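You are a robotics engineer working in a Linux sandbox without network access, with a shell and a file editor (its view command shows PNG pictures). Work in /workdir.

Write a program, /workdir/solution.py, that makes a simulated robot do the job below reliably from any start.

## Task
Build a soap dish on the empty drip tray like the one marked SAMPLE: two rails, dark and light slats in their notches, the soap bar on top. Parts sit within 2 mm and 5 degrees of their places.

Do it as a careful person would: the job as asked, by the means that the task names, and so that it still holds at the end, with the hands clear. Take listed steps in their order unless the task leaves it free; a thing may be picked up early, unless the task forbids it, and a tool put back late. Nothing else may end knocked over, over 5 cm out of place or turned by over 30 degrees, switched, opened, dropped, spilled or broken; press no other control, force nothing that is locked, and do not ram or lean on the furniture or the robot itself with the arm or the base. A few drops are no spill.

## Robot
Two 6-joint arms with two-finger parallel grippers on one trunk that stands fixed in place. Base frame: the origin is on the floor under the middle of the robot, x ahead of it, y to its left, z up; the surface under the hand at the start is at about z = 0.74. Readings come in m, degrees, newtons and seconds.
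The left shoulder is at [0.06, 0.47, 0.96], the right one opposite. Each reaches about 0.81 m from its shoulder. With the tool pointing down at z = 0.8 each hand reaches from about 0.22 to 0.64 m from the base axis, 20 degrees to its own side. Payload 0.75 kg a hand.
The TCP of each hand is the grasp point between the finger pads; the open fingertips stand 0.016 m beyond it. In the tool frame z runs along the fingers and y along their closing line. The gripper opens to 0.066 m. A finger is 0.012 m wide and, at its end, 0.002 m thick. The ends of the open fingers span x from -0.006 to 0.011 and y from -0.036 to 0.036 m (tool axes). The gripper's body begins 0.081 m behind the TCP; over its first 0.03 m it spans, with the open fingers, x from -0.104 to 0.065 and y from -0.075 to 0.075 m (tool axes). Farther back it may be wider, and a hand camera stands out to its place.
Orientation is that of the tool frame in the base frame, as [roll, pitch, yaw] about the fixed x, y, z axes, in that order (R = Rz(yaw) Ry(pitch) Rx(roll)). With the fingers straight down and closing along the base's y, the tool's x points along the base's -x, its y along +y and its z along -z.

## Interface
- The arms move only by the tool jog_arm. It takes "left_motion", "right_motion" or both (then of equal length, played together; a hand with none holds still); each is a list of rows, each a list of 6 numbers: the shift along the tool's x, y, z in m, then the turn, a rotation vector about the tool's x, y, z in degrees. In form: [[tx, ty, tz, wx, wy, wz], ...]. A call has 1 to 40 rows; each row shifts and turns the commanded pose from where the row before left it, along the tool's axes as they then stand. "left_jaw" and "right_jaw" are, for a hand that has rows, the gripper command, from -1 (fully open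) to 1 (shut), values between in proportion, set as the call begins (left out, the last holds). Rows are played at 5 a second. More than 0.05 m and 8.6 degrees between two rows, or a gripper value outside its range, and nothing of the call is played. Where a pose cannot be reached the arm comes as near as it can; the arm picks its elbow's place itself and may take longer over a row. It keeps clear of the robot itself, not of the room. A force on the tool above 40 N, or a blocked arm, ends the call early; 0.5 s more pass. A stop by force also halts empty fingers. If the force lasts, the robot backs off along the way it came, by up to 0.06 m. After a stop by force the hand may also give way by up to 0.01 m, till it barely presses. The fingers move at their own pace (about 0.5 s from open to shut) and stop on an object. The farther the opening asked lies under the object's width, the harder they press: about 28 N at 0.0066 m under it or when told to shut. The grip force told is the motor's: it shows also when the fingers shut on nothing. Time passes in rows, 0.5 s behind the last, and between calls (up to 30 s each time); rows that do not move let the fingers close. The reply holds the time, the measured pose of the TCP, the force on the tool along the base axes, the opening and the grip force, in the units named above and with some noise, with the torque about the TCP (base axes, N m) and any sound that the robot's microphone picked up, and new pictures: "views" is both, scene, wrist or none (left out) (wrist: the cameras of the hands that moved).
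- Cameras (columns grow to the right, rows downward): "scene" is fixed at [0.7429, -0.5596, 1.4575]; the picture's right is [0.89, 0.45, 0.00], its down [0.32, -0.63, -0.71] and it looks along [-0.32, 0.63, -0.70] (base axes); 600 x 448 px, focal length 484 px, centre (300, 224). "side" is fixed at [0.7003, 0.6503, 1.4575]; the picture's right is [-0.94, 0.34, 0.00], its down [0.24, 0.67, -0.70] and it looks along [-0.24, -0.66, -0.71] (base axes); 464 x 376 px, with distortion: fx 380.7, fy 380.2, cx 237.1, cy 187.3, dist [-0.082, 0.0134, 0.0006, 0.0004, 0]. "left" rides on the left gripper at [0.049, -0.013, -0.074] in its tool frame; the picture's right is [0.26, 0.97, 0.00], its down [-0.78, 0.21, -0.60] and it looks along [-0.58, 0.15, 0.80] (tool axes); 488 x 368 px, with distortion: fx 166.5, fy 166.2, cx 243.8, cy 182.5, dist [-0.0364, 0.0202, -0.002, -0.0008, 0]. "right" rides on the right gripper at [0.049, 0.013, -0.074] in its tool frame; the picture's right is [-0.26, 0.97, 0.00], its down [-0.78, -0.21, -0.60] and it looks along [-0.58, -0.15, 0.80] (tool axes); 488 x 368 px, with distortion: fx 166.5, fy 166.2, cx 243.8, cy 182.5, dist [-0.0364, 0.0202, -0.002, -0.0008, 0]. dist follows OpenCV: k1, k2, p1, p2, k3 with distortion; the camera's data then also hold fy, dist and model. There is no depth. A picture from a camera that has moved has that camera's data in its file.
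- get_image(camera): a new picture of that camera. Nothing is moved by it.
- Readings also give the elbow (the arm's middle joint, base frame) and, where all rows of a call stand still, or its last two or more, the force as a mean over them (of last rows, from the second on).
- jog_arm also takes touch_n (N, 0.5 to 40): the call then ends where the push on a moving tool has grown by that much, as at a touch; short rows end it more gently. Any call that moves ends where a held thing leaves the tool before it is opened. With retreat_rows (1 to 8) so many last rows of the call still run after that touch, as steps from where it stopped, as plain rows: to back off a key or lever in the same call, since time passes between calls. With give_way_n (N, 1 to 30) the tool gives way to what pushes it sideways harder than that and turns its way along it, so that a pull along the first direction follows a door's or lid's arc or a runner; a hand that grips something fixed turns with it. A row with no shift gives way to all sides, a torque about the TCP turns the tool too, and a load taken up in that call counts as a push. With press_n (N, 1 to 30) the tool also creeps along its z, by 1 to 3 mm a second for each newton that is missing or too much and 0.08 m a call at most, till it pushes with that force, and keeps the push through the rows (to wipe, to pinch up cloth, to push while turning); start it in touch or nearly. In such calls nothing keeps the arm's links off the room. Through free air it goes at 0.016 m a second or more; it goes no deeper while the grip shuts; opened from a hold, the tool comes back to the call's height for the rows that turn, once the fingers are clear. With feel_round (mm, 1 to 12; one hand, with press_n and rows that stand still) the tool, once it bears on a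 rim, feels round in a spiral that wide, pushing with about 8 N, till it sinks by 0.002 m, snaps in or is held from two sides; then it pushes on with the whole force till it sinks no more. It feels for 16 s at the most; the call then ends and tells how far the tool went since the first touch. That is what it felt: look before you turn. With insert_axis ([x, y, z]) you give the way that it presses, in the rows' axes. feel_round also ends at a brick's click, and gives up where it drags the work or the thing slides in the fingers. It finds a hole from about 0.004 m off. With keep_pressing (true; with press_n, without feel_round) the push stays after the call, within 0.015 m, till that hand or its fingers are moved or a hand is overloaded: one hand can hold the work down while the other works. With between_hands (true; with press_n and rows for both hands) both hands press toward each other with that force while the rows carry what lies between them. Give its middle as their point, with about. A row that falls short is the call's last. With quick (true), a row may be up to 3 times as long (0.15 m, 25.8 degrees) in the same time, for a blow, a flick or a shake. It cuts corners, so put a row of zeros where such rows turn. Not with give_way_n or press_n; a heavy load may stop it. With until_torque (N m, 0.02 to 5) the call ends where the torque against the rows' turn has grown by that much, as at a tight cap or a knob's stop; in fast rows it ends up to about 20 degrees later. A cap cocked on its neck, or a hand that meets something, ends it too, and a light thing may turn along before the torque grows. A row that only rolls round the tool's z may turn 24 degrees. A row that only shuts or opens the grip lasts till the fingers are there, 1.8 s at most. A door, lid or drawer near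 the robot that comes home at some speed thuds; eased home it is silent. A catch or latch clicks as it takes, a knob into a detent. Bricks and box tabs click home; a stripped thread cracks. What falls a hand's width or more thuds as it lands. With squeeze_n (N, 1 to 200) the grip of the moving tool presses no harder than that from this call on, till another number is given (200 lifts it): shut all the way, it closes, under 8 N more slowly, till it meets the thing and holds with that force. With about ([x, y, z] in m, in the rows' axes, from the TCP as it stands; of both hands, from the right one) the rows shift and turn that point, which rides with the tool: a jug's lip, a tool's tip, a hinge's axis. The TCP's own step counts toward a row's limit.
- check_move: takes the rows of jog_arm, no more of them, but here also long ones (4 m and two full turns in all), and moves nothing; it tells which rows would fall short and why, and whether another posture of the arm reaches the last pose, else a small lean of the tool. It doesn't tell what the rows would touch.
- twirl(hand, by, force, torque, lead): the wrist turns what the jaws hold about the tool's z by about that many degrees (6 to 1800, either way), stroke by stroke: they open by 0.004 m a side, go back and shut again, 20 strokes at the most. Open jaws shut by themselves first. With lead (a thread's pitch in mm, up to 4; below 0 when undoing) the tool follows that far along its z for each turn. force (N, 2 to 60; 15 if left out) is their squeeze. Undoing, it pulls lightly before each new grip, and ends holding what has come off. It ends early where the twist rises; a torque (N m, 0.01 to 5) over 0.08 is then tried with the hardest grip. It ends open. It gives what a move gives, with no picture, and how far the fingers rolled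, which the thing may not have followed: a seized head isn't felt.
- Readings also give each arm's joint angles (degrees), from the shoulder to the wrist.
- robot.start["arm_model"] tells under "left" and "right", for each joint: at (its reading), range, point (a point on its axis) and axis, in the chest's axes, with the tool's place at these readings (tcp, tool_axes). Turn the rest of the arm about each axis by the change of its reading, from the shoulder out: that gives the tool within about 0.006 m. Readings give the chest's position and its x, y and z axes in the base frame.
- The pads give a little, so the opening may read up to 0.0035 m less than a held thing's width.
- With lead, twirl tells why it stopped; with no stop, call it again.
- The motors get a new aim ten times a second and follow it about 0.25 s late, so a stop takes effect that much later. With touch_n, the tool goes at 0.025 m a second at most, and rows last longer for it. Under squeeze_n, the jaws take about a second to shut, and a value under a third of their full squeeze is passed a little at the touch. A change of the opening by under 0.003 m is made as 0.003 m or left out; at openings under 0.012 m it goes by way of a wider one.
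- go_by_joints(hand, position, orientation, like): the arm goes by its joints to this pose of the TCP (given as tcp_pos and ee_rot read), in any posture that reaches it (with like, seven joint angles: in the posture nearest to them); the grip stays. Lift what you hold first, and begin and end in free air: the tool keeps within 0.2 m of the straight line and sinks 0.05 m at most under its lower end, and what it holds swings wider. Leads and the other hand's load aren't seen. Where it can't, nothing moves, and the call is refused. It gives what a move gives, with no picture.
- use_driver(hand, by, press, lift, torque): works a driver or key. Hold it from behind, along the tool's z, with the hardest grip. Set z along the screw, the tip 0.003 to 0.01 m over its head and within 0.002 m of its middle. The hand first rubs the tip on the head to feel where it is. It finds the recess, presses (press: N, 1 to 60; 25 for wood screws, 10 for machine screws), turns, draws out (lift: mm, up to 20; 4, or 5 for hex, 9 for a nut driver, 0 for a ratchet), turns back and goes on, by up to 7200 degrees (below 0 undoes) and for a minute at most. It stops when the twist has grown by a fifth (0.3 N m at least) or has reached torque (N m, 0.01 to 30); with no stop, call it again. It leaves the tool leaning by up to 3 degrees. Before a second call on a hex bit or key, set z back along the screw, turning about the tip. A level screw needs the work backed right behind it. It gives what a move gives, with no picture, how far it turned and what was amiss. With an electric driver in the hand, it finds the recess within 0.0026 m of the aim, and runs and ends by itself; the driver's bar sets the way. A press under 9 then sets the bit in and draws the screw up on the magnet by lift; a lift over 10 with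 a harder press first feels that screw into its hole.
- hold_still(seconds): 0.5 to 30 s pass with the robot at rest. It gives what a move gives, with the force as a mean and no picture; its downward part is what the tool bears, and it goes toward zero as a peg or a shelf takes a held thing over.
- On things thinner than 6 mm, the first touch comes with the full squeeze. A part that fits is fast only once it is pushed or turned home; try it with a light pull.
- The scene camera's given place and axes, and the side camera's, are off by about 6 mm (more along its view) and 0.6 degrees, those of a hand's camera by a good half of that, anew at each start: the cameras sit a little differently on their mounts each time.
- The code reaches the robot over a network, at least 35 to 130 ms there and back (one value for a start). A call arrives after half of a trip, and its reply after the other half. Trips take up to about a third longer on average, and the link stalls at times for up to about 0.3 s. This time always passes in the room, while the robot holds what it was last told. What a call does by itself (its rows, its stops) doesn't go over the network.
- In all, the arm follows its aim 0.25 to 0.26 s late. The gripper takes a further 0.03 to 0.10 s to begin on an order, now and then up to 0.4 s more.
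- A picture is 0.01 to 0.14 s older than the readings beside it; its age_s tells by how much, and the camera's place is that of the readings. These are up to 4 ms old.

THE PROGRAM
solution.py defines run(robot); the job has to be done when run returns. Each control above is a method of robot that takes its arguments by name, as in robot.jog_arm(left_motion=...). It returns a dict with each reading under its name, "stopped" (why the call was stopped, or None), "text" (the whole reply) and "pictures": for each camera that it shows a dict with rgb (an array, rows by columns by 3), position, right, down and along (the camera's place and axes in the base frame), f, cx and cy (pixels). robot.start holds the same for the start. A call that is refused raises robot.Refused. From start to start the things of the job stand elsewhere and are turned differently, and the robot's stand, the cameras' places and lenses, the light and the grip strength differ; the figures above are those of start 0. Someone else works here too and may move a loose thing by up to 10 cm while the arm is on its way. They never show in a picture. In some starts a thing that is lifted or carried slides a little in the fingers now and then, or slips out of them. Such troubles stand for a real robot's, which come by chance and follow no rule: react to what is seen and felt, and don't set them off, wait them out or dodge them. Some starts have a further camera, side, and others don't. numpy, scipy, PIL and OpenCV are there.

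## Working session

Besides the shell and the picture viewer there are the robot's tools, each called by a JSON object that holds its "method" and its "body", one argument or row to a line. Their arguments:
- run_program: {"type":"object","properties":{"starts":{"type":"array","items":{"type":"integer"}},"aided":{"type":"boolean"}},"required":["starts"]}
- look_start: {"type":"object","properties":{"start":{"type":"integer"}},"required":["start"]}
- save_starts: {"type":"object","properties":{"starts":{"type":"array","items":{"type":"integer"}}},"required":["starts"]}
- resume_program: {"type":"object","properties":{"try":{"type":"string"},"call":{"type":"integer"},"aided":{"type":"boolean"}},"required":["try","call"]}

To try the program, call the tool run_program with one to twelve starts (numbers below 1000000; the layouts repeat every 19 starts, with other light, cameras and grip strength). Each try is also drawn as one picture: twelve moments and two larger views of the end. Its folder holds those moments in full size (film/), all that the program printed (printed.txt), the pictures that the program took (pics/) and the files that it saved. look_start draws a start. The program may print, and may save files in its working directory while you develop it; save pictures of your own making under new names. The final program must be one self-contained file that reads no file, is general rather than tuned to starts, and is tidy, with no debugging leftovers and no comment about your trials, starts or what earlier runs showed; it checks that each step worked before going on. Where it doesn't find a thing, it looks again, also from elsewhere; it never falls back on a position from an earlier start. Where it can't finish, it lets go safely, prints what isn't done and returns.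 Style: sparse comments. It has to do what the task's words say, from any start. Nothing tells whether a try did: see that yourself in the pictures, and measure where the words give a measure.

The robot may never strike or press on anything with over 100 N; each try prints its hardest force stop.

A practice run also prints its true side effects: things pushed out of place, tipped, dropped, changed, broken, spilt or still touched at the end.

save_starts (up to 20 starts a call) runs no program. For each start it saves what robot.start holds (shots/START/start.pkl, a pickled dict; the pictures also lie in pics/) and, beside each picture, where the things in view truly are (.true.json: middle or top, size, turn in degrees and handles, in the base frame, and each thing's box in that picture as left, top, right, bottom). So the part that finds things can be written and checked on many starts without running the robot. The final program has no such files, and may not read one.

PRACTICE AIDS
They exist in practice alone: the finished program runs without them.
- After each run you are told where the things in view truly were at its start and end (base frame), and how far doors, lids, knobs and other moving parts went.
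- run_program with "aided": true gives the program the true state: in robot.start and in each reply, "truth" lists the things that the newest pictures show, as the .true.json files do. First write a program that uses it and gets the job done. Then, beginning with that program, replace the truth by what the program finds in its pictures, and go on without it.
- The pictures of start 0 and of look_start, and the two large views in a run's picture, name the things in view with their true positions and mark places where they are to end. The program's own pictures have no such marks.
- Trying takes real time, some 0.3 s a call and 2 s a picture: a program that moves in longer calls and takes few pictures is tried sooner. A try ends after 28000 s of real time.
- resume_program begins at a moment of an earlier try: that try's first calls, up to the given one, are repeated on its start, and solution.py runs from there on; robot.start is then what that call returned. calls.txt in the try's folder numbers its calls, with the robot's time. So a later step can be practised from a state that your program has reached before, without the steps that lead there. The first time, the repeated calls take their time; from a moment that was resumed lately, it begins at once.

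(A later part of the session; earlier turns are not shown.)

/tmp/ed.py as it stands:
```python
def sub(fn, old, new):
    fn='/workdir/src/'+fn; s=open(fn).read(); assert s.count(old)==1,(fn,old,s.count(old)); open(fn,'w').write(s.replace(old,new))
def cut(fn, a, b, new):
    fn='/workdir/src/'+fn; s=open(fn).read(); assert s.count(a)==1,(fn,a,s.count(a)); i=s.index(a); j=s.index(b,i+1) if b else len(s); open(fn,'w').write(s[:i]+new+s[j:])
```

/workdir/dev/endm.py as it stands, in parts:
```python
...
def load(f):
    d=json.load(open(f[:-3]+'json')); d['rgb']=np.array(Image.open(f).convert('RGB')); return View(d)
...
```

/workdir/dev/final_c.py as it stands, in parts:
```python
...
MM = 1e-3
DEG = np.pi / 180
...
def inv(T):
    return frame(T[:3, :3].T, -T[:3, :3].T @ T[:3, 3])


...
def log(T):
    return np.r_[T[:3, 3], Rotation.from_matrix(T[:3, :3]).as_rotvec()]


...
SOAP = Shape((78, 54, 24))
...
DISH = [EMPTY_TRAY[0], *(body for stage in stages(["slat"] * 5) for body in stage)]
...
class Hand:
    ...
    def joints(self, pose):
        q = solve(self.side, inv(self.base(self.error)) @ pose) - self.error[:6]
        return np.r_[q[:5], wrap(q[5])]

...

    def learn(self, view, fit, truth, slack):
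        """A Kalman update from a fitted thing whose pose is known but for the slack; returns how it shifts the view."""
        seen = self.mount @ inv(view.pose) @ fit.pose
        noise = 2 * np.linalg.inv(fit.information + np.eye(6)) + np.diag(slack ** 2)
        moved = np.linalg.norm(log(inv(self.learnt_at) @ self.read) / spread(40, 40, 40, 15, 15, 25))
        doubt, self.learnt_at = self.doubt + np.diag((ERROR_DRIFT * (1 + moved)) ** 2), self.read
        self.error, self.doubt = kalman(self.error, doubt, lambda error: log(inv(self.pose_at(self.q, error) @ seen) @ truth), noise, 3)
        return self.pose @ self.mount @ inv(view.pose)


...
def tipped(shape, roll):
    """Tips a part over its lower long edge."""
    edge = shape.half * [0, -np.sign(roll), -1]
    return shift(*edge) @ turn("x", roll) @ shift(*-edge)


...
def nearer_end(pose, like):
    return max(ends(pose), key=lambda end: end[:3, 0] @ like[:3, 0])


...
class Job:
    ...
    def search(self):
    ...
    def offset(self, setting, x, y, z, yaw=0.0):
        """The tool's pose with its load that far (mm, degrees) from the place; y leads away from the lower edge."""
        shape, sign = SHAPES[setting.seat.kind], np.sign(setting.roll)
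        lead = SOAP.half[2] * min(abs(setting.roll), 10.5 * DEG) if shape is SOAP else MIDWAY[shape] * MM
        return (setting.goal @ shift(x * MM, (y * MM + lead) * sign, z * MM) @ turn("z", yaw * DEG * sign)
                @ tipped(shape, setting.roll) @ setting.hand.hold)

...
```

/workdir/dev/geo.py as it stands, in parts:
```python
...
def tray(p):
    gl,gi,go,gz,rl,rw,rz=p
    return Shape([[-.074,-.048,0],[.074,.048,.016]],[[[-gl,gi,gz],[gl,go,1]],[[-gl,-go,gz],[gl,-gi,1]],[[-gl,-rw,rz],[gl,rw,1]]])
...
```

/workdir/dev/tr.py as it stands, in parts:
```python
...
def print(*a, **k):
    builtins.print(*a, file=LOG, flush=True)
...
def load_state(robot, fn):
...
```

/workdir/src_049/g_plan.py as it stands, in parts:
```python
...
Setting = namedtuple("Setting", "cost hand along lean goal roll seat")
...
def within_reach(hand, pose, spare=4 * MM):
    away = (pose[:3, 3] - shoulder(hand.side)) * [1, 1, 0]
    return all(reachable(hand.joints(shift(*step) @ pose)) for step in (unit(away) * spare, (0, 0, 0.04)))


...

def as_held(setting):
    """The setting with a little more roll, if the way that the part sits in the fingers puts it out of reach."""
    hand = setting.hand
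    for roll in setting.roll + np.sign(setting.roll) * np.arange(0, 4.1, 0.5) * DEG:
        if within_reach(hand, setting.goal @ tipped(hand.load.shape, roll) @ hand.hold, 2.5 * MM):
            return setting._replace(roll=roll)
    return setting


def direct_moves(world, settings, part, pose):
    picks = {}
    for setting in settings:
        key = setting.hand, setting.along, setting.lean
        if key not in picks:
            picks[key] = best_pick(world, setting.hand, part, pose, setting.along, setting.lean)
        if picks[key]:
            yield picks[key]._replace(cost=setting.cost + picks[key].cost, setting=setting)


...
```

```bash
cd /workdir && python3 - <<'E'
import glob,re,numpy as np
rows=[]
for f in sorted(glob.glob('runs/04[1-8]_*/log.txt')+glob.glob('runs/050_*/log.txt')):
    cur=None
    for l in open(f,errors='ignore'):
        if l.startswith('MOVE'):
            cur=dict(f=f.split('/')[1],steps=[]) if 'soap' in l and 'SEAT' in l else None
        elif cur is not None:
            if l.startswith('refit'): cur['roll']=abs(float(l.split()[-1])); cur['hand']=l.split()[1][0]
            elif l.startswith('  step'): cur['steps'].append([float(x) for x in re.search(r'\[(.*?)\]',l).group(1).split()])
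            elif l.startswith('  seat soap') and 'roll' in cur:
                v=[float(x) for x in re.search(r'\[(.*?)\]',l).group(1).split()]; cur['off']=v[:2]; rows.append(cur); cur=None
for r in sorted(set(c['roll'] for c in rows)):
    s=[c for c in rows if c['roll']==r]
    print('roll',r,'n',len(s),'miss',[round(float(np.hypot(*c['off'])),1) for c in s],'rounds',[len(c['steps']) for c in s])
E
```

```text
roll 0.1 n 1 miss [1.1] rounds [1]
roll 7.6 n 2 miss [1.5, 0.6] rounds [1, 1]
roll 9.1 n 3 miss [1.1, 0.5, 0.1] rounds [2, 4, 1]
roll 10.6 n 5 miss [0.6, 0.4, 1.2, 1.3, 1.1] rounds [2, 1, 2, 4, 1]
roll 12.1 n 9 miss [0.4, 0.9, 1.0, 0.6, 0.5, 0.9, 1.9, 2.5, 0.6] rounds [2, 4, 1, 1, 1, 4, 1, 2, 1]
roll 13.6 n 20 miss [1.2, 0.6, 0.4, 1.0, 0.7, 0.4, 0.9, 0.8, 1.0, 1.4, 0.1, 0.6, 0.6, 0.4, 0.4, 1.0, 0.9, 1.5, 1.1, 0.2] rounds [2, 1, 2, 3, 1, 2, 1, 1, 1, 1, 2, 2, 2, 1, 1, 2, 2, 1, 1, 1]
roll 15.099999999999998 n 2 miss [0.5, 1.1] rounds [3, 5]
```

```bash
cd /workdir && cat > /tmp/e2.py <<'E'
exec(open('/tmp/ed.py').read())
cut('g_plan.py','def as_held(setting):','def direct_moves','''def as_held(setting):
    """The setting with a little more roll if the part's seat in the fingers needs it; a stretched arm is too jerky for the soap."""
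    hand, shape = setting.hand, setting.hand.load.shape
    for roll in setting.roll + np.sign(setting.roll) * np.arange(0, 4.1, 0.5) * DEG:
        if within_reach(hand, setting.goal @ tipped(shape, roll) @ hand.hold, (6 if shape is SOAP else 2.5) * MM):
            return setting._replace(roll=roll)
    return setting


''')
E
python3 /tmp/e2.py && cat > dev/t73.py <<'E'
exec(open('/workdir/dev/common.py').read()); montage_=montage
exec(open('/workdir/dev/tr.py').read())
import re
class Rb:
    class Refused(Exception): pass
for r in sorted(glob.glob('/workdir/runs/048_start*'))+['/workdir/runs/050_start1034']:
    L=open(r+'/log.txt',errors='ignore').read().split('\n')
    k=next(i for i,l in enumerate(L) if l.startswith('MOVE') and 'soap' in l and 'SEAT' in l)
    j=next((i for i in range(k,len(L)) if L[i].startswith('  step') or (i>k and L[i].startswith('MOVE'))))
    if L[j].startswith('MOVE'): continue
    roll=float(L[k].split()[-1][1:])*DEG; d=pickle.load(open(r+'/'+re.search(r'v\d+',L[j-1]).group()+'.pkl','rb'))
    JOB.clear(); job=load_state(Rb(),sorted(glob.glob(r+'/state*.pkl'))[0]); w=job.world
    name,q,pose,mount,gap,hold,error,_=next(h for h in d['hands'] if h[0]==d['busy'])
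    hand=next(h for h in job.hands if h.name==name); hand.error,hand.hold,hand.load=error,hold,next(p for p in w.parts if p.shape is SOAP)
    seat=DISH[-1]; s=Setting(0,hand,0,0,nearer_end(w.tray@seat.pose,pose@inv(hold)),roll,seat); n=as_held(s)
    print(r[-9:],name,'roll %.1f -> %.1f'%(roll/DEG,n.roll/DEG),'elbow %.1f -> %.1f'%tuple(hand.joints(job.offset(x,0,0,1.5))[2]/DEG for x in (s,n)))
E
python3 dev/t73.py
```

```text
start1054 left roll 13.6 -> 14.1 elbow 36.7 -> 37.9
start1073 left roll 10.6 -> 11.1 elbow 37.4 -> 38.5
start1111 left roll 12.1 -> 13.6 elbow 36.5 -> 39.8
start1130 left roll 13.6 -> 14.1 elbow 37.3 -> 38.5
start1149 left roll 13.6 -> 13.6 elbow 37.3 -> 37.3
start1168 left roll 13.6 -> 13.6 elbow 38.5 -> 38.5
8_start47 left roll 13.6 -> 14.1 elbow 37.4 -> 38.6
8_start66 left roll 12.1 -> 13.1 elbow 37.0 -> 39.2
_start711 left roll 10.6 -> 12.1 elbow 34.7 -> 37.9
8_start72 right roll -0.1 -> -0.1 elbow 46.0 -> 46.0
start1034 left roll 10.6 -> 11.6 elbow 35.4 -> 37.6
```

```bash
cd /workdir && cat > /tmp/e3.py <<'E'
exec(open('/tmp/ed.py').read())
sub('c_arm.py','def learn(self, view, fit, truth, slack):','def learn(self, view, fit, known, slack):')
sub('c_arm.py','@ seen) @ truth), noise, 3)','@ seen) @ known), noise, 3)')
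E
python3 /tmp/e3.py && dev/final.sh && cp solution.py dev/final_d.py && diff dev/final_c.py dev/final_d.py | cut -c1-150
```

```text
unused globals ['run']
unused attributes set()
1908 lines; longest 143 False False
681c681
<     def learn(self, view, fit, truth, slack):
---
>     def learn(self, view, fit, known, slack):
687c687
<         self.error, self.doubt = kalman(self.error, doubt, lambda error: log(inv(self.pose_at(self.q, error) @ seen) @ truth), noise, 3)
---
>         self.error, self.doubt = kalman(self.error, doubt, lambda error: log(inv(self.pose_at(self.q, error) @ seen) @ known), noise, 3)
1330,1331c1330,1331
<     """The setting with a little more roll, if the way that the part sits in the fingers puts it out of reach."""
<     hand = setting.hand
---
>     """The setting with a little more roll if the part's seat in the fingers needs it; a stretched arm is too jerky for the soap."""
>     hand, shape = setting.hand, setting.hand.load.shape
1333c1333
<         if within_reach(hand, setting.goal @ tipped(hand.load.shape, roll) @ hand.hold, 2.5 * MM):
---
>         if within_reach(hand, setting.goal @ tipped(shape, roll) @ hand.hold, (6 if shape is SOAP else 2.5) * MM):
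```

{"method": "run_program", "body": {
  "starts": [1053,1206,1037,1038,1039,1040,1042,1043,1044,1045,1060,1072]
}}

```text
start 1053: the program ran to its end; ended at 798 s after 303 calls; force stops 0; side effects: none; picture: runs/052_start1053/film.png
truly, at the start (base frame, m): notched rail middle [0.368, -0.207, 0.75], turned -114.0 degrees; notched rail middle [0.497, -0.228, 0.75], turned 176.0 degrees; dark slat middle [0.388, -0.07, 0.749], turned -180.0 degrees; light slat middle [0.541, 0.248, 0.749], turned -135.0 degrees; dark slat middle [0.447, 0.004, 0.749], turned 127.0 degrees; light slat middle [0.334, 0.134, 0.749], turned -2.0 degrees; dark slat middle [0.466, 0.153, 0.749], turned 102.0 degrees; spearmint soap bar middle [0.576, 0.131, 0.752], turned -155.0 degrees; rosemary scent bottle middle [0.448, -0.355, 0.788], turned -87.0 degrees; spearmint scent bottle middle [0.538, -0.335, 0.788], turned -86.0 degrees; eucalyptus scent bottle middle [0.633, -0.365, 0.788], turned -96.0 degrees; drip tray middle [0.588, -0.02, 0.748], turned -90.0 degrees
truly, at the end (base frame, m): notched rail middle [0.616, -0.021, 0.758], turned 90.0 degrees; notched rail middle [0.561, -0.02, 0.758], turned -90.0 degrees; dark slat middle [0.588, -0.02, 0.767], turned 179.0 degrees; light slat middle [0.588, -0.046, 0.767], turned 179.0 degrees; dark slat middle [0.588, -0.072, 0.767], turned -1.0 degrees; light slat middle [0.588, 0.006, 0.767], turned 179.0 degrees; dark slat middle [0.588, 0.032, 0.767], turned 179.0 degrees; spearmint soap bar middle [0.588, -0.02, 0.788], turned 90.0 degrees; rosemary scent bottle middle [0.448, -0.355, 0.788], turned -87.0 degrees; spearmint scent bottle middle [0.538, -0.335, 0.788], turned -86.0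 degrees; eucalyptus scent bottle middle [0.633, -0.365, 0.788], turned -96.0 degrees
Trying again, as the light part is not where it was seen.
The soap dish is built.

start 1206: the program ran to its end; ended at 899 s after 368 calls; force stops 0; side effects: none; picture: runs/052_start1206/film.png
truly, at the start (base frame, m): notched rail middle [0.383, -0.133, 0.75], turned 18.0 degrees; notched rail middle [0.514, 0.003, 0.75], turned 93.0 degrees; dark slat middle [0.376, 0.299, 0.749], turned 141.0 degrees; light slat middle [0.512, 0.156, 0.749], turned -122.0 degrees; dark slat middle [0.377, 0.203, 0.749], turned -93.0 degrees; light slat middle [0.497, 0.264, 0.749], turned 37.0 degrees; dark slat middle [0.347, -0.007, 0.749], turned -2.0 degrees; spearmint soap bar middle [0.685, 0.319, 0.752], turned -104.0 degrees; rosemary scent bottle middle [0.498, -0.255, 0.788], turned -87.0 degrees; spearmint scent bottle middle [0.588, -0.235, 0.788], turned -86.0 degrees; drip tray middle [0.638, 0.08, 0.748], turned -90.0 degrees
truly, at the end (base frame, m): notched rail middle [0.665, 0.08, 0.758], turned -90.0 degrees; notched rail middle [0.611, 0.082, 0.758], turned 90.0 degrees; dark slat middle [0.638, 0.081, 0.767], turned -1.0 degrees; light slat middle [0.638, 0.055, 0.767], turned 178.0 degrees; dark slat middle [0.638, 0.133, 0.767], turned 179.0 degrees; light slat middle [0.638, 0.107, 0.767], turned -1.0 degrees; dark slat middle [0.638, 0.029, 0.767], turned -1.0 degrees; spearmint soap bar middle [0.638, 0.082, 0.788], turned 90.0 degrees; rosemary scent bottle middle [0.498, -0.255, 0.788], turned -87.0 degrees; spearmint scent bottle middle [0.588, -0.235, 0.788], turned -86.0 degrees
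A dark part sits badly; setting it again.
The soap dish is built.

start 1037: the program ran to its end; ended at 855 s after 326 calls; force stops 0; side effects: none; picture: runs/052_start1037/film.png
truly, at the start (base frame, m): notched rail middle [0.359, -0.132, 0.75], turned -3.0 degrees; notched rail middle [0.623, -0.094, 0.75], turned 162.0 degrees; dark slat middle [0.351, 0.242, 0.749], turned -163.0 degrees; light slat middle [0.615, 0.262, 0.749], turned -6.0 degrees; dark slat middle [0.342, 0.164, 0.749], turned 92.0 degrees; light slat middle [0.464, -0.003, 0.749], turned -90.0 degrees; dark slat middle [0.516, 0.203, 0.749], turned 18.0 degrees; spearmint soap bar middle [0.725, 0.224, 0.752], turned 0.0 degrees; rosemary scent bottle middle [0.448, -0.255, 0.788], turned -87.0 degrees; spearmint scent bottle middle [0.538, -0.235, 0.788], turned -86.0 degrees; drip tray middle [0.588, 0.08, 0.748], turned -90.0 degrees
truly, at the end (base frame, m): notched rail middle [0.615, 0.081, 0.758], turned 90.0 degrees; notched rail middle [0.561, 0.081, 0.758], turned 90.0 degrees; dark slat middle [0.589, 0.133, 0.767], turned 0.0 degrees; light slat middle [0.589, 0.107, 0.767], turned 0.0 degrees; dark slat middle [0.588, 0.029, 0.767], turned -1.0 degrees; light slat middle [0.588, 0.055, 0.767], turned -1.0 degrees; dark slat middle [0.589, 0.081, 0.767], turned 0.0 degrees; spearmint soap bar middle [0.588, 0.081, 0.788], turned -90.0 degrees; rosemary scent bottle middle [0.448, -0.255, 0.788], turned -87.0 degrees; spearmint scent bottle middle [0.538, -0.235, 0.788], turned -86.0 degrees; eucalyptus scent bottle middle [0.633, -0.265, 0.788], turned -96.0 degrees
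Trying again, as the soap part has slid in the fingers.
The soap dish is built.

start 1038: the program ran to its end; ended at 849 s after 295 calls; force stops 0; side effects: none; picture: runs/052_start1038/film.png
truly, at the start (base frame, m): notched rail middle [0.482, -0.278, 0.75], turned -94.0 degrees; notched rail middle [0.624, 0.115, 0.75], turned -91.0 degrees; dark slat middle [0.39, -0.179, 0.749], turned -17.0 degrees; light slat middle [0.434, -0.077, 0.749], turned -116.0 degrees; dark slat middle [0.512, 0.18, 0.749], turned -99.0 degrees; light slat middle [0.573, 0.159, 0.749], turned -73.0 degrees; dark slat middle [0.35, 0.04, 0.749], turned 63.0 degrees; spearmint soap bar middle [0.476, 0.082, 0.752], turned 12.0 degrees; rosemary scent bottle middle [0.448, -0.405, 0.788], turned -87.0 degrees; spearmint scent bottle middle [0.538, -0.385, 0.788], turned -86.0 degrees; drip tray middle [0.588, -0.07, 0.748], turned -90.0 degrees; eucalyptus scent bottle middle [0.633, -0.415, 0.788], turned -96.0 degrees
truly, at the end (base frame, m): notched rail middle [0.561, -0.07, 0.758], turned 91.0 degrees; notched rail middle [0.615, -0.069, 0.758], turned 91.0 degrees; dark slat middle [0.588, -0.069, 0.767], turned -179.0 degrees; light slat middle [0.588, -0.096, 0.767], turned -179.0 degrees; dark slat middle [0.587, -0.018, 0.767], turned 1.0 degrees; light slat middle [0.588, -0.044, 0.767], turned 1.0 degrees; dark slat middle [0.588, -0.122, 0.767], turned 1.0 degrees; spearmint soap bar middle [0.588, -0.069, 0.788], turned 90.0 degrees; rosemary scent bottle middle [0.448, -0.405, 0.788], turned -87.0 degrees; spearmint scent bottle middle [0.538, -0.385, 0.788], turned -86.0 degrees; eucalyptus scent bottle middle [0.633, -0.415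, 0.788], turned -96.0 degrees
The soap dish is built.

start 1039: the program ran to its end; ended at 877 s after 340 calls; force stops 0; side effects: none; picture: runs/052_start1039/film.png
truly, at the start (base frame, m): notched rail middle [0.368, 0.042, 0.75], turned -87.0 degrees; notched rail middle [0.581, -0.209, 0.75], turned -56.0 degrees; dark slat middle [0.478, 0.236, 0.749], turned 148.0 degrees; light slat middle [0.469, -0.116, 0.749], turned 5.0 degrees; dark slat middle [0.42, -0.196, 0.749], turned 118.0 degrees; light slat middle [0.322, 0.151, 0.749], turned -92.0 degrees; dark slat middle [0.615, 0.205, 0.749], turned 21.0 degrees; spearmint soap bar middle [0.447, 0.111, 0.752], turned -28.0 degrees; rosemary scent bottle middle [0.448, -0.355, 0.788], turned -87.0 degrees; drip tray middle [0.588, -0.02, 0.748], turned -90.0 degrees
truly, at the end (base frame, m): notched rail middle [0.562, -0.02, 0.758], turned -90.0 degrees; notched rail middle [0.616, -0.02, 0.758], turned 90.0 degrees; dark slat middle [0.59, -0.072, 0.767], turned 0.0 degrees; light slat middle [0.589, 0.006, 0.767], turned 0.0 degrees; dark slat middle [0.589, -0.02, 0.767], turned -180.0 degrees; light slat middle [0.589, -0.046, 0.767], turned -180.0 degrees; dark slat middle [0.589, 0.032, 0.767], turned 0.0 degrees; spearmint soap bar middle [0.589, -0.02, 0.788], turned 90.0 degrees; rosemary scent bottle middle [0.448, -0.355, 0.788], turned -87.0 degrees; spearmint scent bottle middle [0.538, -0.335, 0.788], turned -86.0 degrees; eucalyptus scent bottle middle [0.633, -0.365, 0.788], turned -96.0 degrees
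The soap dish is built.

start 1040: the program ran to its end; ended at 802 s after 298 calls; force stops 0; side effects: none; picture: runs/052_start1040/film.png
truly, at the start (base frame, m): notched rail middle [0.307, -0.133, 0.75], turned 157.0 degrees; notched rail middle [0.619, -0.195, 0.75], turned -138.0 degrees; dark slat middle [0.464, 0.061, 0.749], turned 97.0 degrees; light slat middle [0.293, 0.056, 0.749], turned -84.0 degrees; dark slat middle [0.399, 0.196, 0.749], turned 96.0 degrees; light slat middle [0.504, 0.104, 0.749], turned 79.0 degrees; dark slat middle [0.474, -0.083, 0.749], turned 120.0 degrees; spearmint soap bar middle [0.628, 0.152, 0.752], turned 11.0 degrees; rosemary scent bottle middle [0.448, -0.355, 0.788], turned -87.0 degrees; spearmint scent bottle middle [0.538, -0.335, 0.788], turned -86.0 degrees; drip tray middle [0.588, -0.02, 0.748], turned -90.0 degrees
truly, at the end (base frame, m): notched rail middle [0.562, -0.019, 0.758], turned 90.0 degrees; notched rail middle [0.616, -0.019, 0.758], turned -90.0 degrees; dark slat middle [0.589, -0.019, 0.767], turned 0.0 degrees; light slat middle [0.589, -0.045, 0.767], turned 180.0 degrees; dark slat middle [0.589, 0.033, 0.767], turned 0.0 degrees; light slat middle [0.589, 0.007, 0.767], turned 180.0 degrees; dark slat middle [0.589, -0.071, 0.767], turned 0.0 degrees; spearmint soap bar middle [0.589, -0.019, 0.788], turned 90.0 degrees; rosemary scent bottle middle [0.448, -0.355, 0.788], turned -87.0 degrees; spearmint scent bottle middle [0.538, -0.335, 0.788], turned -86.0 degrees; eucalyptus scent bottle middle [0.633, -0.365, 0.788], turned -96.0 degrees
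The soap dish is built.

start 1042: the program ran to its end; ended at 765 s after 297 calls; force stops 0; side effects: none; picture: runs/052_start1042/film.png
truly, at the start (base frame, m): notched rail middle [0.455, -0.264, 0.75], turned 128.0 degrees; notched rail middle [0.627, -0.22, 0.75], turned -165.0 degrees; dark slat middle [0.396, -0.155, 0.749], turned -44.0 degrees; light slat middle [0.478, 0.093, 0.749], turned 108.0 degrees; dark slat middle [0.383, 0.048, 0.749], turned 136.0 degrees; light slat middle [0.495, -0.078, 0.749], turned -93.0 degrees; dark slat middle [0.578, 0.14, 0.749], turned 175.0 degrees; spearmint soap bar middle [0.435, -0.063, 0.752], turned -91.0 degrees; rosemary scent bottle middle [0.448, -0.405, 0.788], turned -87.0 degrees; spearmint scent bottle middle [0.538, -0.385, 0.788], turned -86.0 degrees; drip tray middle [0.588, -0.07, 0.748], turned -90.0 degrees; eucalyptus scent bottle middle [0.633, -0.415, 0.788], turned -96.0 degrees
truly, at the end (base frame, m): notched rail middle [0.616, -0.07, 0.758], turned -90.0 degrees; notched rail middle [0.562, -0.071, 0.758], turned -90.0 degrees; dark slat middle [0.589, -0.07, 0.767], turned -179.0 degrees; light slat middle [0.589, -0.044, 0.767], turned -180.0 degrees; dark slat middle [0.589, -0.122, 0.767], turned 0.0 degrees; light slat middle [0.589, -0.096, 0.767], turned -180.0 degrees; dark slat middle [0.588, -0.018, 0.767], turned -180.0 degrees; spearmint soap bar middle [0.589, -0.07, 0.788], turned -90.0 degrees; rosemary scent bottle middle [0.448, -0.405, 0.788], turned -87.0 degrees; spearmint scent bottle middle [0.538, -0.385, 0.788], turned -86.0 degrees; eucalyptus scent bottle middle [0.633, -0.415, 0.788], turned -96.0 degrees
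The soap dish is built.

start 1043: the program ran to its end; ended at 815 s after 309 calls; force stops 0; side effects: none; picture: runs/052_start1043/film.png
truly, at the start (base frame, m): notched rail middle [0.401, -0.265, 0.75], turned -2.0 degrees; notched rail middle [0.542, -0.212, 0.75], turned -121.0 degrees; dark slat middle [0.484, 0.084, 0.749], turned -172.0 degrees; light slat middle [0.446, 0.014, 0.749], turned 75.0 degrees; dark slat middle [0.368, -0.082, 0.749], turned -3.0 degrees; light slat middle [0.436, -0.136, 0.749], turned 18.0 degrees; dark slat middle [0.374, 0.153, 0.749], turned -25.0 degrees; spearmint soap bar middle [0.559, 0.186, 0.752], turned -71.0 degrees; rosemary scent bottle middle [0.448, -0.355, 0.788], turned -87.0 degrees; drip tray middle [0.588, -0.02, 0.748], turned -90.0 degrees; spearmint scent bottle middle [0.538, -0.335, 0.788], turned -86.0 degrees
truly, at the end (base frame, m): notched rail middle [0.561, -0.019, 0.758], turned 90.0 degrees; notched rail middle [0.615, -0.02, 0.758], turned 90.0 degrees; dark slat middle [0.589, -0.072, 0.767], turned 179.0 degrees; light slat middle [0.588, -0.045, 0.767], turned -1.0 degrees; dark slat middle [0.589, -0.02, 0.767], turned 180.0 degrees; light slat middle [0.589, 0.006, 0.767], turned 0.0 degrees; dark slat middle [0.589, 0.032, 0.767], turned 180.0 degrees; spearmint soap bar middle [0.588, -0.02, 0.788], turned 90.0 degrees; rosemary scent bottle middle [0.448, -0.355, 0.788], turned -87.0 degrees; spearmint scent bottle middle [0.538, -0.335, 0.788], turned -86.0 degrees; eucalyptus scent bottle middle [0.633, -0.365, 0.788], turned -96.0 degrees
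The soap dish is built.

start 1044: the program ran to its end; ended at 754 s after 289 calls; force stops 0; side effects: none; picture: runs/052_start1044/film.png
truly, at the start (base frame, m): notched rail middle [0.594, -0.165, 0.75], turned 150.0 degrees; notched rail middle [0.338, -0.168, 0.75], turned -24.0 degrees; dark slat middle [0.501, 0.277, 0.749], turned 135.0 degrees; light slat middle [0.564, -0.104, 0.749], turned -6.0 degrees; dark slat middle [0.448, 0.12, 0.749], turned 2.0 degrees; light slat middle [0.431, -0.102, 0.749], turned -16.0 degrees; dark slat middle [0.429, 0.033, 0.749], turned 93.0 degrees; spearmint soap bar middle [0.459, 0.181, 0.752], turned 164.0 degrees; rosemary scent bottle middle [0.448, -0.305, 0.788], turned -87.0 degrees; spearmint scent bottle middle [0.538, -0.285, 0.788], turned -86.0 degrees; drip tray middle [0.588, 0.03, 0.748], turned -90.0 degrees; eucalyptus scent bottle middle [0.633, -0.315, 0.788], turned -96.0 degrees
truly, at the end (base frame, m): notched rail middle [0.56, 0.032, 0.758], turned -90.0 degrees; notched rail middle [0.614, 0.032, 0.758], turned 90.0 degrees; dark slat middle [0.587, 0.032, 0.767], turned -180.0 degrees; light slat middle [0.587, 0.006, 0.767], turned 0.0 degrees; dark slat middle [0.587, 0.084, 0.767], turned 0.0 degrees; light slat middle [0.587, 0.058, 0.767], turned 0.0 degrees; dark slat middle [0.587, -0.02, 0.767], turned 0.0 degrees; spearmint soap bar middle [0.587, 0.032, 0.788], turned 90.0 degrees; rosemary scent bottle middle [0.448, -0.305, 0.788], turned -87.0 degrees; spearmint scent bottle middle [0.538, -0.285, 0.788], turned -86.0 degrees; eucalyptus scent bottle middle [0.633, -0.315, 0.788], turned -96.0 degrees
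The soap dish is built.

start 1045: the program ran to its end; ended at 839 s after 337 calls; force stops 0; side effects: none; picture: runs/052_start1045/film.png
truly, at the start (base frame, m): notched rail middle [0.331, 0.098, 0.75], turned -72.0 degrees; notched rail middle [0.608, -0.191, 0.75], turned -53.0 degrees; dark slat middle [0.439, -0.175, 0.749], turned -52.0 degrees; light slat middle [0.7, 0.274, 0.749], turned -101.0 degrees; dark slat middle [0.425, 0.038, 0.749], turned -49.0 degrees; light slat middle [0.687, 0.173, 0.749], turned 15.0 degrees; dark slat middle [0.526, 0.232, 0.749], turned -30.0 degrees; spearmint soap bar middle [0.388, 0.244, 0.752], turned 6.0 degrees; rosemary scent bottle middle [0.448, -0.305, 0.788], turned -87.0 degrees; drip tray middle [0.588, 0.03, 0.748], turned -90.0 degrees; spearmint scent bottle middle [0.538, -0.285, 0.788], turned -86.0 degrees; eucalyptus scent bottle middle [0.633, -0.315, 0.788], turned -96.0 degrees
truly, at the end (base frame, m): notched rail middle [0.561, 0.03, 0.758], turned -91.0 degrees; notched rail middle [0.615, 0.03, 0.758], turned -91.0 degrees; dark slat middle [0.588, -0.022, 0.767], turned 0.0 degrees; light slat middle [0.588, 0.004, 0.767], turned -1.0 degrees; dark slat middle [0.589, 0.082, 0.767], turned 0.0 degrees; light slat middle [0.588, 0.056, 0.767], turned 0.0 degrees; dark slat middle [0.588, 0.03, 0.767], turned -1.0 degrees; spearmint soap bar middle [0.588, 0.03, 0.788], turned 90.0 degrees; rosemary scent bottle middle [0.448, -0.305, 0.788], turned -87.0 degrees; spearmint scent bottle middle [0.538, -0.285, 0.788], turned -86.0 degrees; eucalyptus scent bottle middle [0.633, -0.315, 0.788], turned -96.0 degrees
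Trying again, as the soap part is not where it was seen.
The soap dish is built.

start 1060: the program ran to its end; ended at 775 s after 297 calls; force stops 0; side effects: none; picture: runs/052_start1060/film.png
truly, at the start (base frame, m): notched rail middle [0.418, 0.028, 0.75], turned -103.0 degrees; notched rail middle [0.344, -0.197, 0.75], turned -150.0 degrees; dark slat middle [0.464, -0.187, 0.749], turned 85.0 degrees; light slat middle [0.308, 0.042, 0.749], turned -122.0 degrees; dark slat middle [0.339, 0.177, 0.749], turned -87.0 degrees; light slat middle [0.436, -0.101, 0.749], turned -172.0 degrees; dark slat middle [0.438, 0.216, 0.749], turned 12.0 degrees; spearmint soap bar middle [0.521, 0.11, 0.752], turned -135.0 degrees; drip tray middle [0.588, -0.07, 0.748], turned -90.0 degrees; rosemary scent bottle middle [0.448, -0.405, 0.788], turned -87.0 degrees; spearmint scent bottle middle [0.538, -0.385, 0.788], turned -86.0 degrees
truly, at the end (base frame, m): notched rail middle [0.616, -0.07, 0.758], turned -90.0 degrees; notched rail middle [0.562, -0.07, 0.758], turned 90.0 degrees; dark slat middle [0.588, -0.07, 0.767], turned 1.0 degrees; light slat middle [0.588, -0.044, 0.767], turned -179.0 degrees; dark slat middle [0.589, -0.122, 0.767], turned -179.0 degrees; light slat middle [0.588, -0.096, 0.767], turned -180.0 degrees; dark slat middle [0.588, -0.018, 0.767], turned 1.0 degrees; spearmint soap bar middle [0.589, -0.071, 0.788], turned -89.0 degrees; rosemary scent bottle middle [0.448, -0.405, 0.788], turned -87.0 degrees; spearmint scent bottle middle [0.538, -0.385, 0.788], turned -86.0 degrees; eucalyptus scent bottle middle [0.633, -0.415, 0.788], turned -96.0 degrees
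The soap dish is built.

start 1072: the program ran to its end; ended at 796 s after 307 calls; force stops 0; side effects: none; picture: runs/052_start1072/film.png
truly, at the start (base frame, m): notched rail middle [0.368, -0.207, 0.75], turned -114.0 degrees; notched rail middle [0.497, -0.228, 0.75], turned 176.0 degrees; dark slat middle [0.388, -0.07, 0.749], turned -180.0 degrees; light slat middle [0.541, 0.248, 0.749], turned -135.0 degrees; dark slat middle [0.447, 0.004, 0.749], turned 127.0 degrees; light slat middle [0.334, 0.134, 0.749], turned -2.0 degrees; dark slat middle [0.466, 0.153, 0.749], turned 102.0 degrees; spearmint soap bar middle [0.576, 0.131, 0.752], turned -155.0 degrees; rosemary scent bottle middle [0.448, -0.355, 0.788], turned -87.0 degrees; spearmint scent bottle middle [0.538, -0.335, 0.788], turned -86.0 degrees; drip tray middle [0.588, -0.02, 0.748], turned -90.0 degrees
truly, at the end (base frame, m): notched rail middle [0.615, -0.019, 0.758], turned 90.0 degrees; notched rail middle [0.562, -0.019, 0.758], turned -90.0 degrees; dark slat middle [0.588, -0.019, 0.767], turned 180.0 degrees; light slat middle [0.588, 0.007, 0.767], turned 180.0 degrees; dark slat middle [0.588, -0.071, 0.767], turned 0.0 degrees; light slat middle [0.588, -0.045, 0.767], turned 180.0 degrees; dark slat middle [0.589, 0.033, 0.767], turned 180.0 degrees; spearmint soap bar middle [0.589, -0.019, 0.788], turned 90.0 degrees; rosemary scent bottle middle [0.448, -0.355, 0.788], turned -87.0 degrees; spearmint scent bottle middle [0.538, -0.335, 0.788], turned -86.0 degrees; eucalyptus scent bottle middle [0.633, -0.365, 0.788], turned -96.0 degrees
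Trying again, as the soap part is not where it was seen.
The soap dish is built.
```

```bash
cd /workdir && python3 dev/endm.py 052 1053,.588,-.02 1206,.638,.08 1037,.588,.08 1038,.588,-.07 1039,.588,-.02 1040,.588,-.02 1042,.588,-.07 1043,.588,-.02 1044,.588,.03 1045,.588,.03 1060,.588,-.07 1072,.588,-.02 | sed 's/soap-sur.*views/views/' ; python3 - <<'E'
import cv2,glob,numpy as np
ims=[]
for s in (1053,1206,1037,1038,1039,1040,1042,1043,1044,1045,1060,1072):
    f=sorted(glob.glob(f'/workdir/runs/052_start{s}/pics/*.png'))[-2]
    im=(255*(cv2.imread(f)/255.)**.75).astype(np.uint8)[:260,40:440].copy(); cv2.putText(im,str(s),(4,14),0,.5,(255,255,255)); ims.append(im)
cv2.imwrite('/workdir/dev/z.png',np.vstack([np.hstack(ims[k:k+4]) for k in (0,4,8)]))
E
cmp solution.py dev/final_d.py && echo same; grep -c "#" solution.py; grep -n -i "open(\|pickle\|trace\|truth\|start [0-9]\|trial" solution.py
```

```text
1053 | tray-sur [1.21 0.23] slats-tray [-0.75 -0.32] soap-tray [-1.58 -0.41] |1.63| views differ [ 0.44 -0.52] agree 0.80 0.78
1206 | tray-sur [0.98 1.17] slats-tray [-0.48 -0.85] soap-tray [ 0.58 -0.37] |0.68| views differ [0.13 0.14] agree 0.81 0.79
1037 | tray-sur [1.06 1.52] slats-tray [-0.05 -0.89] soap-tray [-0.74 -1.77] |1.92| views differ [-0.06 -1.27] agree 0.77 0.83
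1038 | tray-sur [-0.53 -0.37] slats-tray [0.25 0.25] soap-tray [0.09 0.5 ] |0.51| views differ [-0.9   0.42] agree 0.74 0.84
1039 | tray-sur [ 0.64 -0.69] slats-tray [0.94 0.3 ] soap-tray [0.26 0.3 ] |0.39| views differ [1.35 0.66] agree 0.71 0.82
1040 | tray-sur [0.58 0.12] slats-tray [0.72 0.38] soap-tray [-0.39 -0.06] |0.40| views differ [1.01 0.97] agree 0.83 0.83
1042 | tray-sur [-0.38 -0.75] slats-tray [1.14 0.39] soap-tray [0.97 0.77] |1.24| views differ [-0.31  0.56] agree 0.68 0.75
1043 | tray-sur [-0.95 -0.53] slats-tray [1.1  0.48] soap-tray [0.34 0.08] |0.35| views differ [-2.19  0.98] agree 0.80 0.80
1044 | tray-sur [-0.56  0.81] slats-tray [-0.3  0.1] soap-tray [ 0.14 -0.4 ] |0.42| views differ [-0.71  0.02] agree 0.66 0.68
1045 | tray-sur [-0.56  0.4 ] slats-tray [ 0.46 -0.27] soap-tray [ 0.08 -0.6 ] |0.60| views differ [-0.67 -0.18] agree 0.67 0.74
1060 | tray-sur [-0.42 -0.6 ] slats-tray [0.61 0.35] soap-tray [ 0.7  -0.73] |1.01| views differ [0.11 0.13] agree 0.80 0.80
1072 | tray-sur [0.08 0.56] slats-tray [ 0.83 -0.14] soap-tray [1.   0.02] |1.00| views differ [-0.53  0.13] agree 0.57 0.74
same
28
```

View /workdir/dev/z.png

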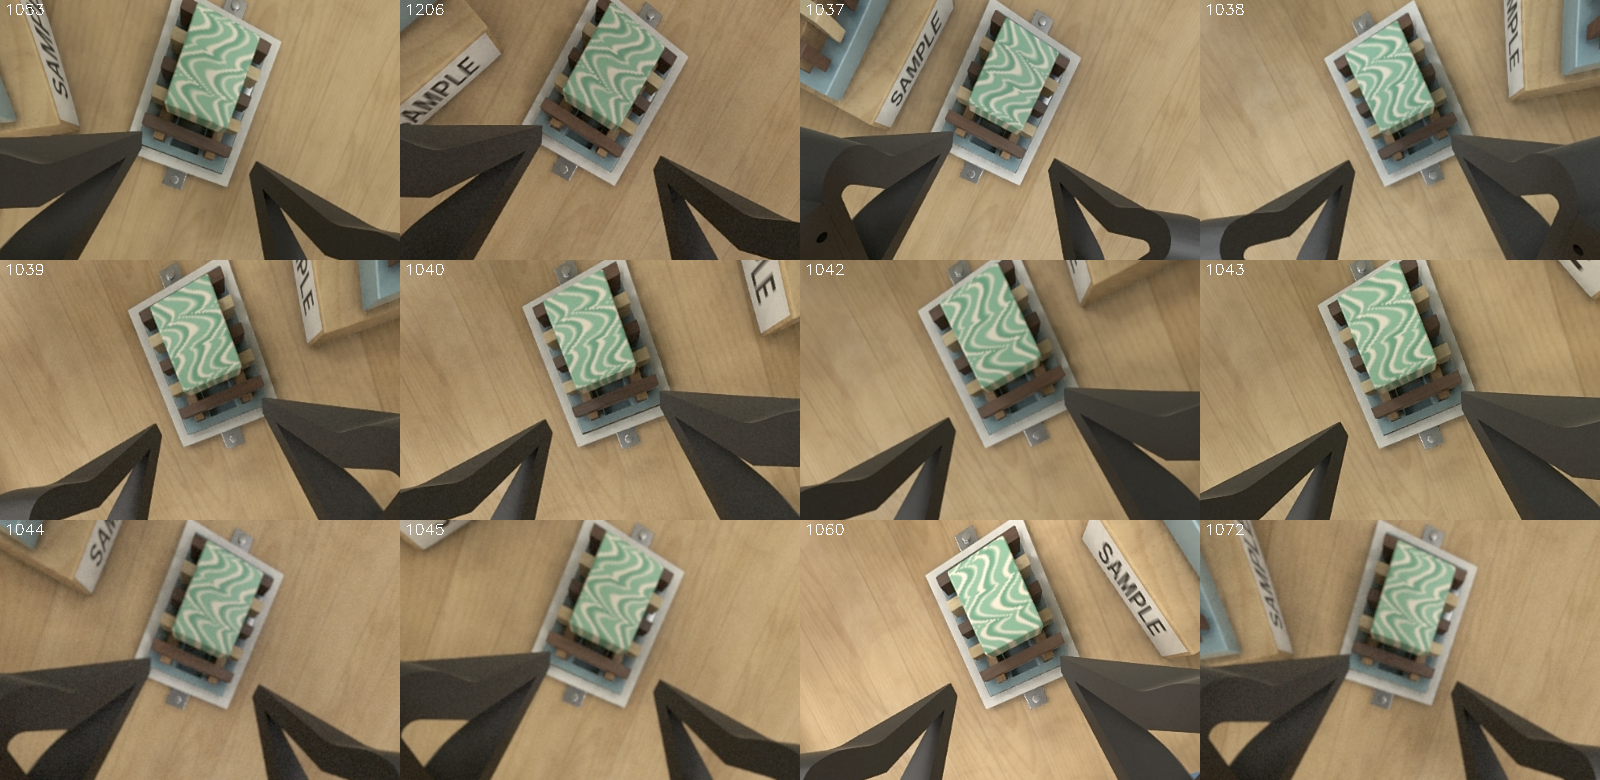

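View /workdir/runs/052_start1044/film.png

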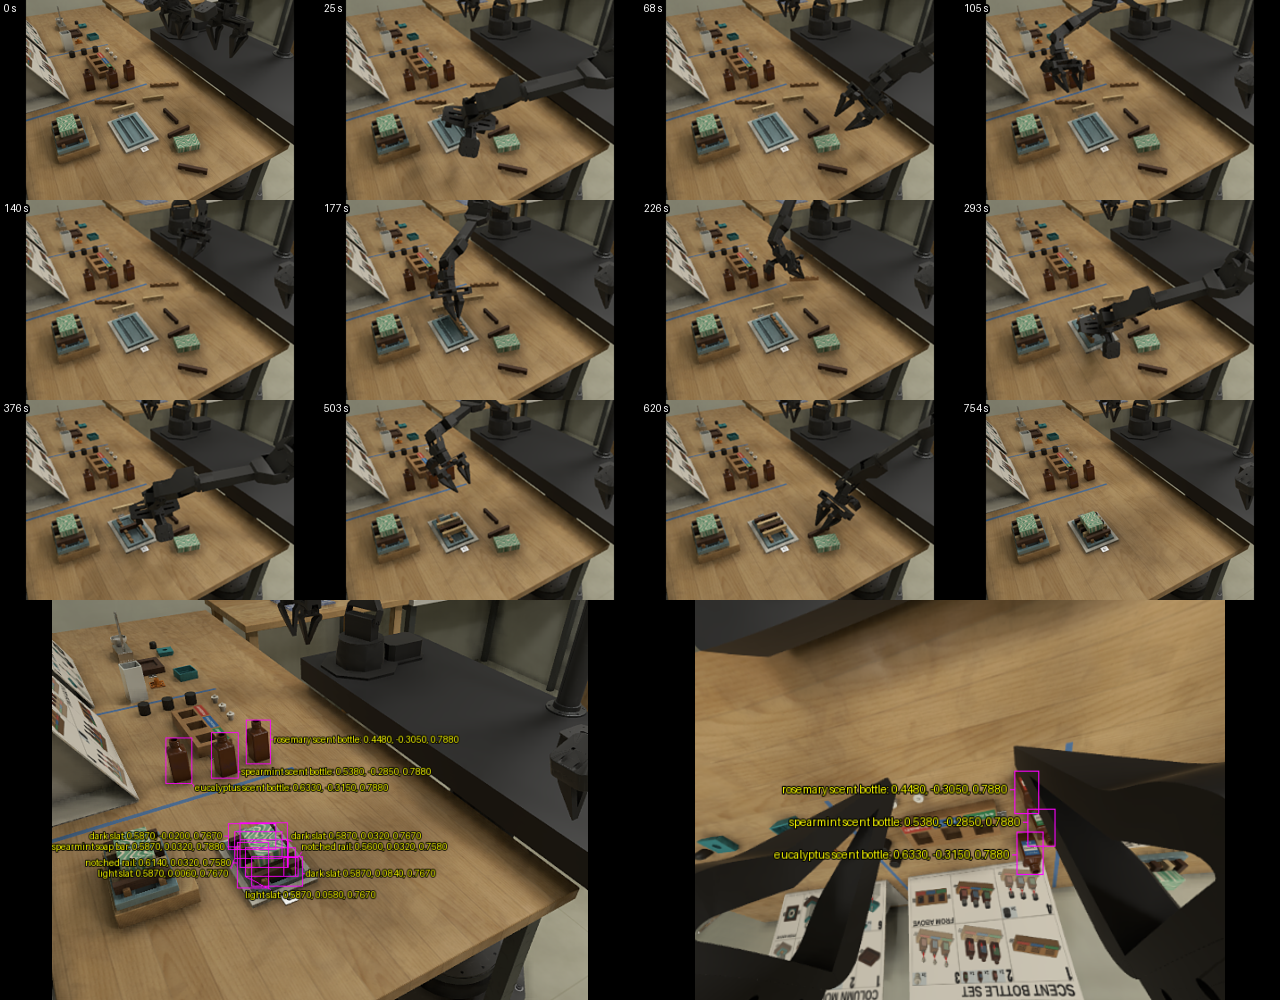

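```bash
cd /workdir && printf 'def run(robot):\n    pass\n' > solution.py
```

```text
(no output)
```

{"method": "resume_program", "body": {
  "try": "052_start1044",
  "call": 266,
  "aided": true
}}

```text
start 1044: the program ran to its end; ended at 706 s after 0 calls; force stops 0; side effects: sd soap is still touched; picture: runs/053_start1044/film.png
truly, at the start (base frame, m): notched rail middle [0.594, -0.165, 0.75], turned 150.0 degrees; notched rail middle [0.338, -0.168, 0.75], turned -24.0 degrees; dark slat middle [0.501, 0.277, 0.749], turned 135.0 degrees; light slat middle [0.564, -0.104, 0.749], turned -6.0 degrees; dark slat middle [0.448, 0.12, 0.749], turned 2.0 degrees; light slat middle [0.431, -0.102, 0.749], turned -16.0 degrees; dark slat middle [0.429, 0.033, 0.749], turned 93.0 degrees; spearmint soap bar middle [0.459, 0.181, 0.752], turned 164.0 degrees; rosemary scent bottle middle [0.448, -0.305, 0.788], turned -87.0 degrees; spearmint scent bottle middle [0.538, -0.285, 0.788], turned -86.0 degrees; drip tray middle [0.588, 0.03, 0.748], turned -90.0 degrees; eucalyptus scent bottle middle [0.633, -0.315, 0.788], turned -96.0 degrees
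truly, at the end (base frame, m): notched rail middle [0.56, 0.032, 0.758], turned -90.0 degrees; notched rail middle [0.614, 0.032, 0.758], turned 90.0 degrees; dark slat middle [0.587, 0.032, 0.767], turned -180.0 degrees; light slat middle [0.587, 0.006, 0.767], turned 0.0 degrees; dark slat middle [0.587, 0.084, 0.767], turned 0.0 degrees; light slat middle [0.588, 0.058, 0.767], turned 0.0 degrees; dark slat middle [0.587, -0.02, 0.767], turned 0.0 degrees; spearmint soap bar middle [0.587, 0.031, 0.796], turned 90.0 degrees; drip tray middle [0.588, 0.031, 0.748], turned -90.0 degrees; sample soap dish middle [0.776, -0.022, 0.786], turned -94.0 degrees; rosemary scent bottle middle [0.448, -0.305, 0.788], turned -87.0 degrees; spearmint scent bottle middle [0.538, -0.285, 0.788], turned -86.0 degrees; eucalyptus scent bottle middle [0.633, -0.315, 0.788], turned -96.0 degrees
```

{"method": "resume_program", "body": {
  "try": "052_start1206",
  "call": 335,
  "aided": true
}}

```text
start 1206: the program ran to its end; ended at 833 s after 0 calls; force stops 0; side effects: sd soap is still touched; picture: runs/054_start1206/film.png
truly, at the start (base frame, m): notched rail middle [0.383, -0.133, 0.75], turned 18.0 degrees; notched rail middle [0.514, 0.003, 0.75], turned 93.0 degrees; dark slat middle [0.376, 0.299, 0.749], turned 141.0 degrees; light slat middle [0.512, 0.156, 0.749], turned -122.0 degrees; dark slat middle [0.377, 0.203, 0.749], turned -93.0 degrees; light slat middle [0.497, 0.264, 0.749], turned 37.0 degrees; dark slat middle [0.347, -0.007, 0.749], turned -2.0 degrees; spearmint soap bar middle [0.685, 0.319, 0.752], turned -104.0 degrees; rosemary scent bottle middle [0.498, -0.255, 0.788], turned -87.0 degrees; spearmint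 scent bottle middle [0.588, -0.235, 0.788], turned -86.0 degrees; drip tray middle [0.638, 0.08, 0.748], turned -90.0 degrees
truly, at the end (base frame, m): notched rail middle [0.665, 0.08, 0.758], turned -90.0 degrees; notched rail middle [0.611, 0.082, 0.758], turned 90.0 degrees; dark slat middle [0.638, 0.081, 0.767], turned -1.0 degrees; light slat middle [0.638, 0.055, 0.767], turned 178.0 degrees; dark slat middle [0.638, 0.133, 0.767], turned 179.0 degrees; light slat middle [0.638, 0.107, 0.767], turned -1.0 degrees; dark slat middle [0.638, 0.029, 0.767], turned -1.0 degrees; spearmint soap bar middle [0.532, 0.238, 0.76], turned 119.0 degrees; drip tray middle [0.638, 0.081, 0.748], turned -90.0 degrees; sample soap dish middle [0.836, 0.158, 0.786], turned -108.0 degrees; rosemary scent bottle middle [0.498, -0.255, 0.788], turned -87.0 degrees; spearmint scent bottle middle [0.588, -0.235, 0.788], turned -86.0 degrees
```

```bash
cd /workdir && cp dev/final_d.py solution.py && cmp solution.py runs/052_start1044/solution.py && echo "solution.py is the validated file" && wc -l solution.py
```

```text
solution.py is the validated file
1907 solution.py
```

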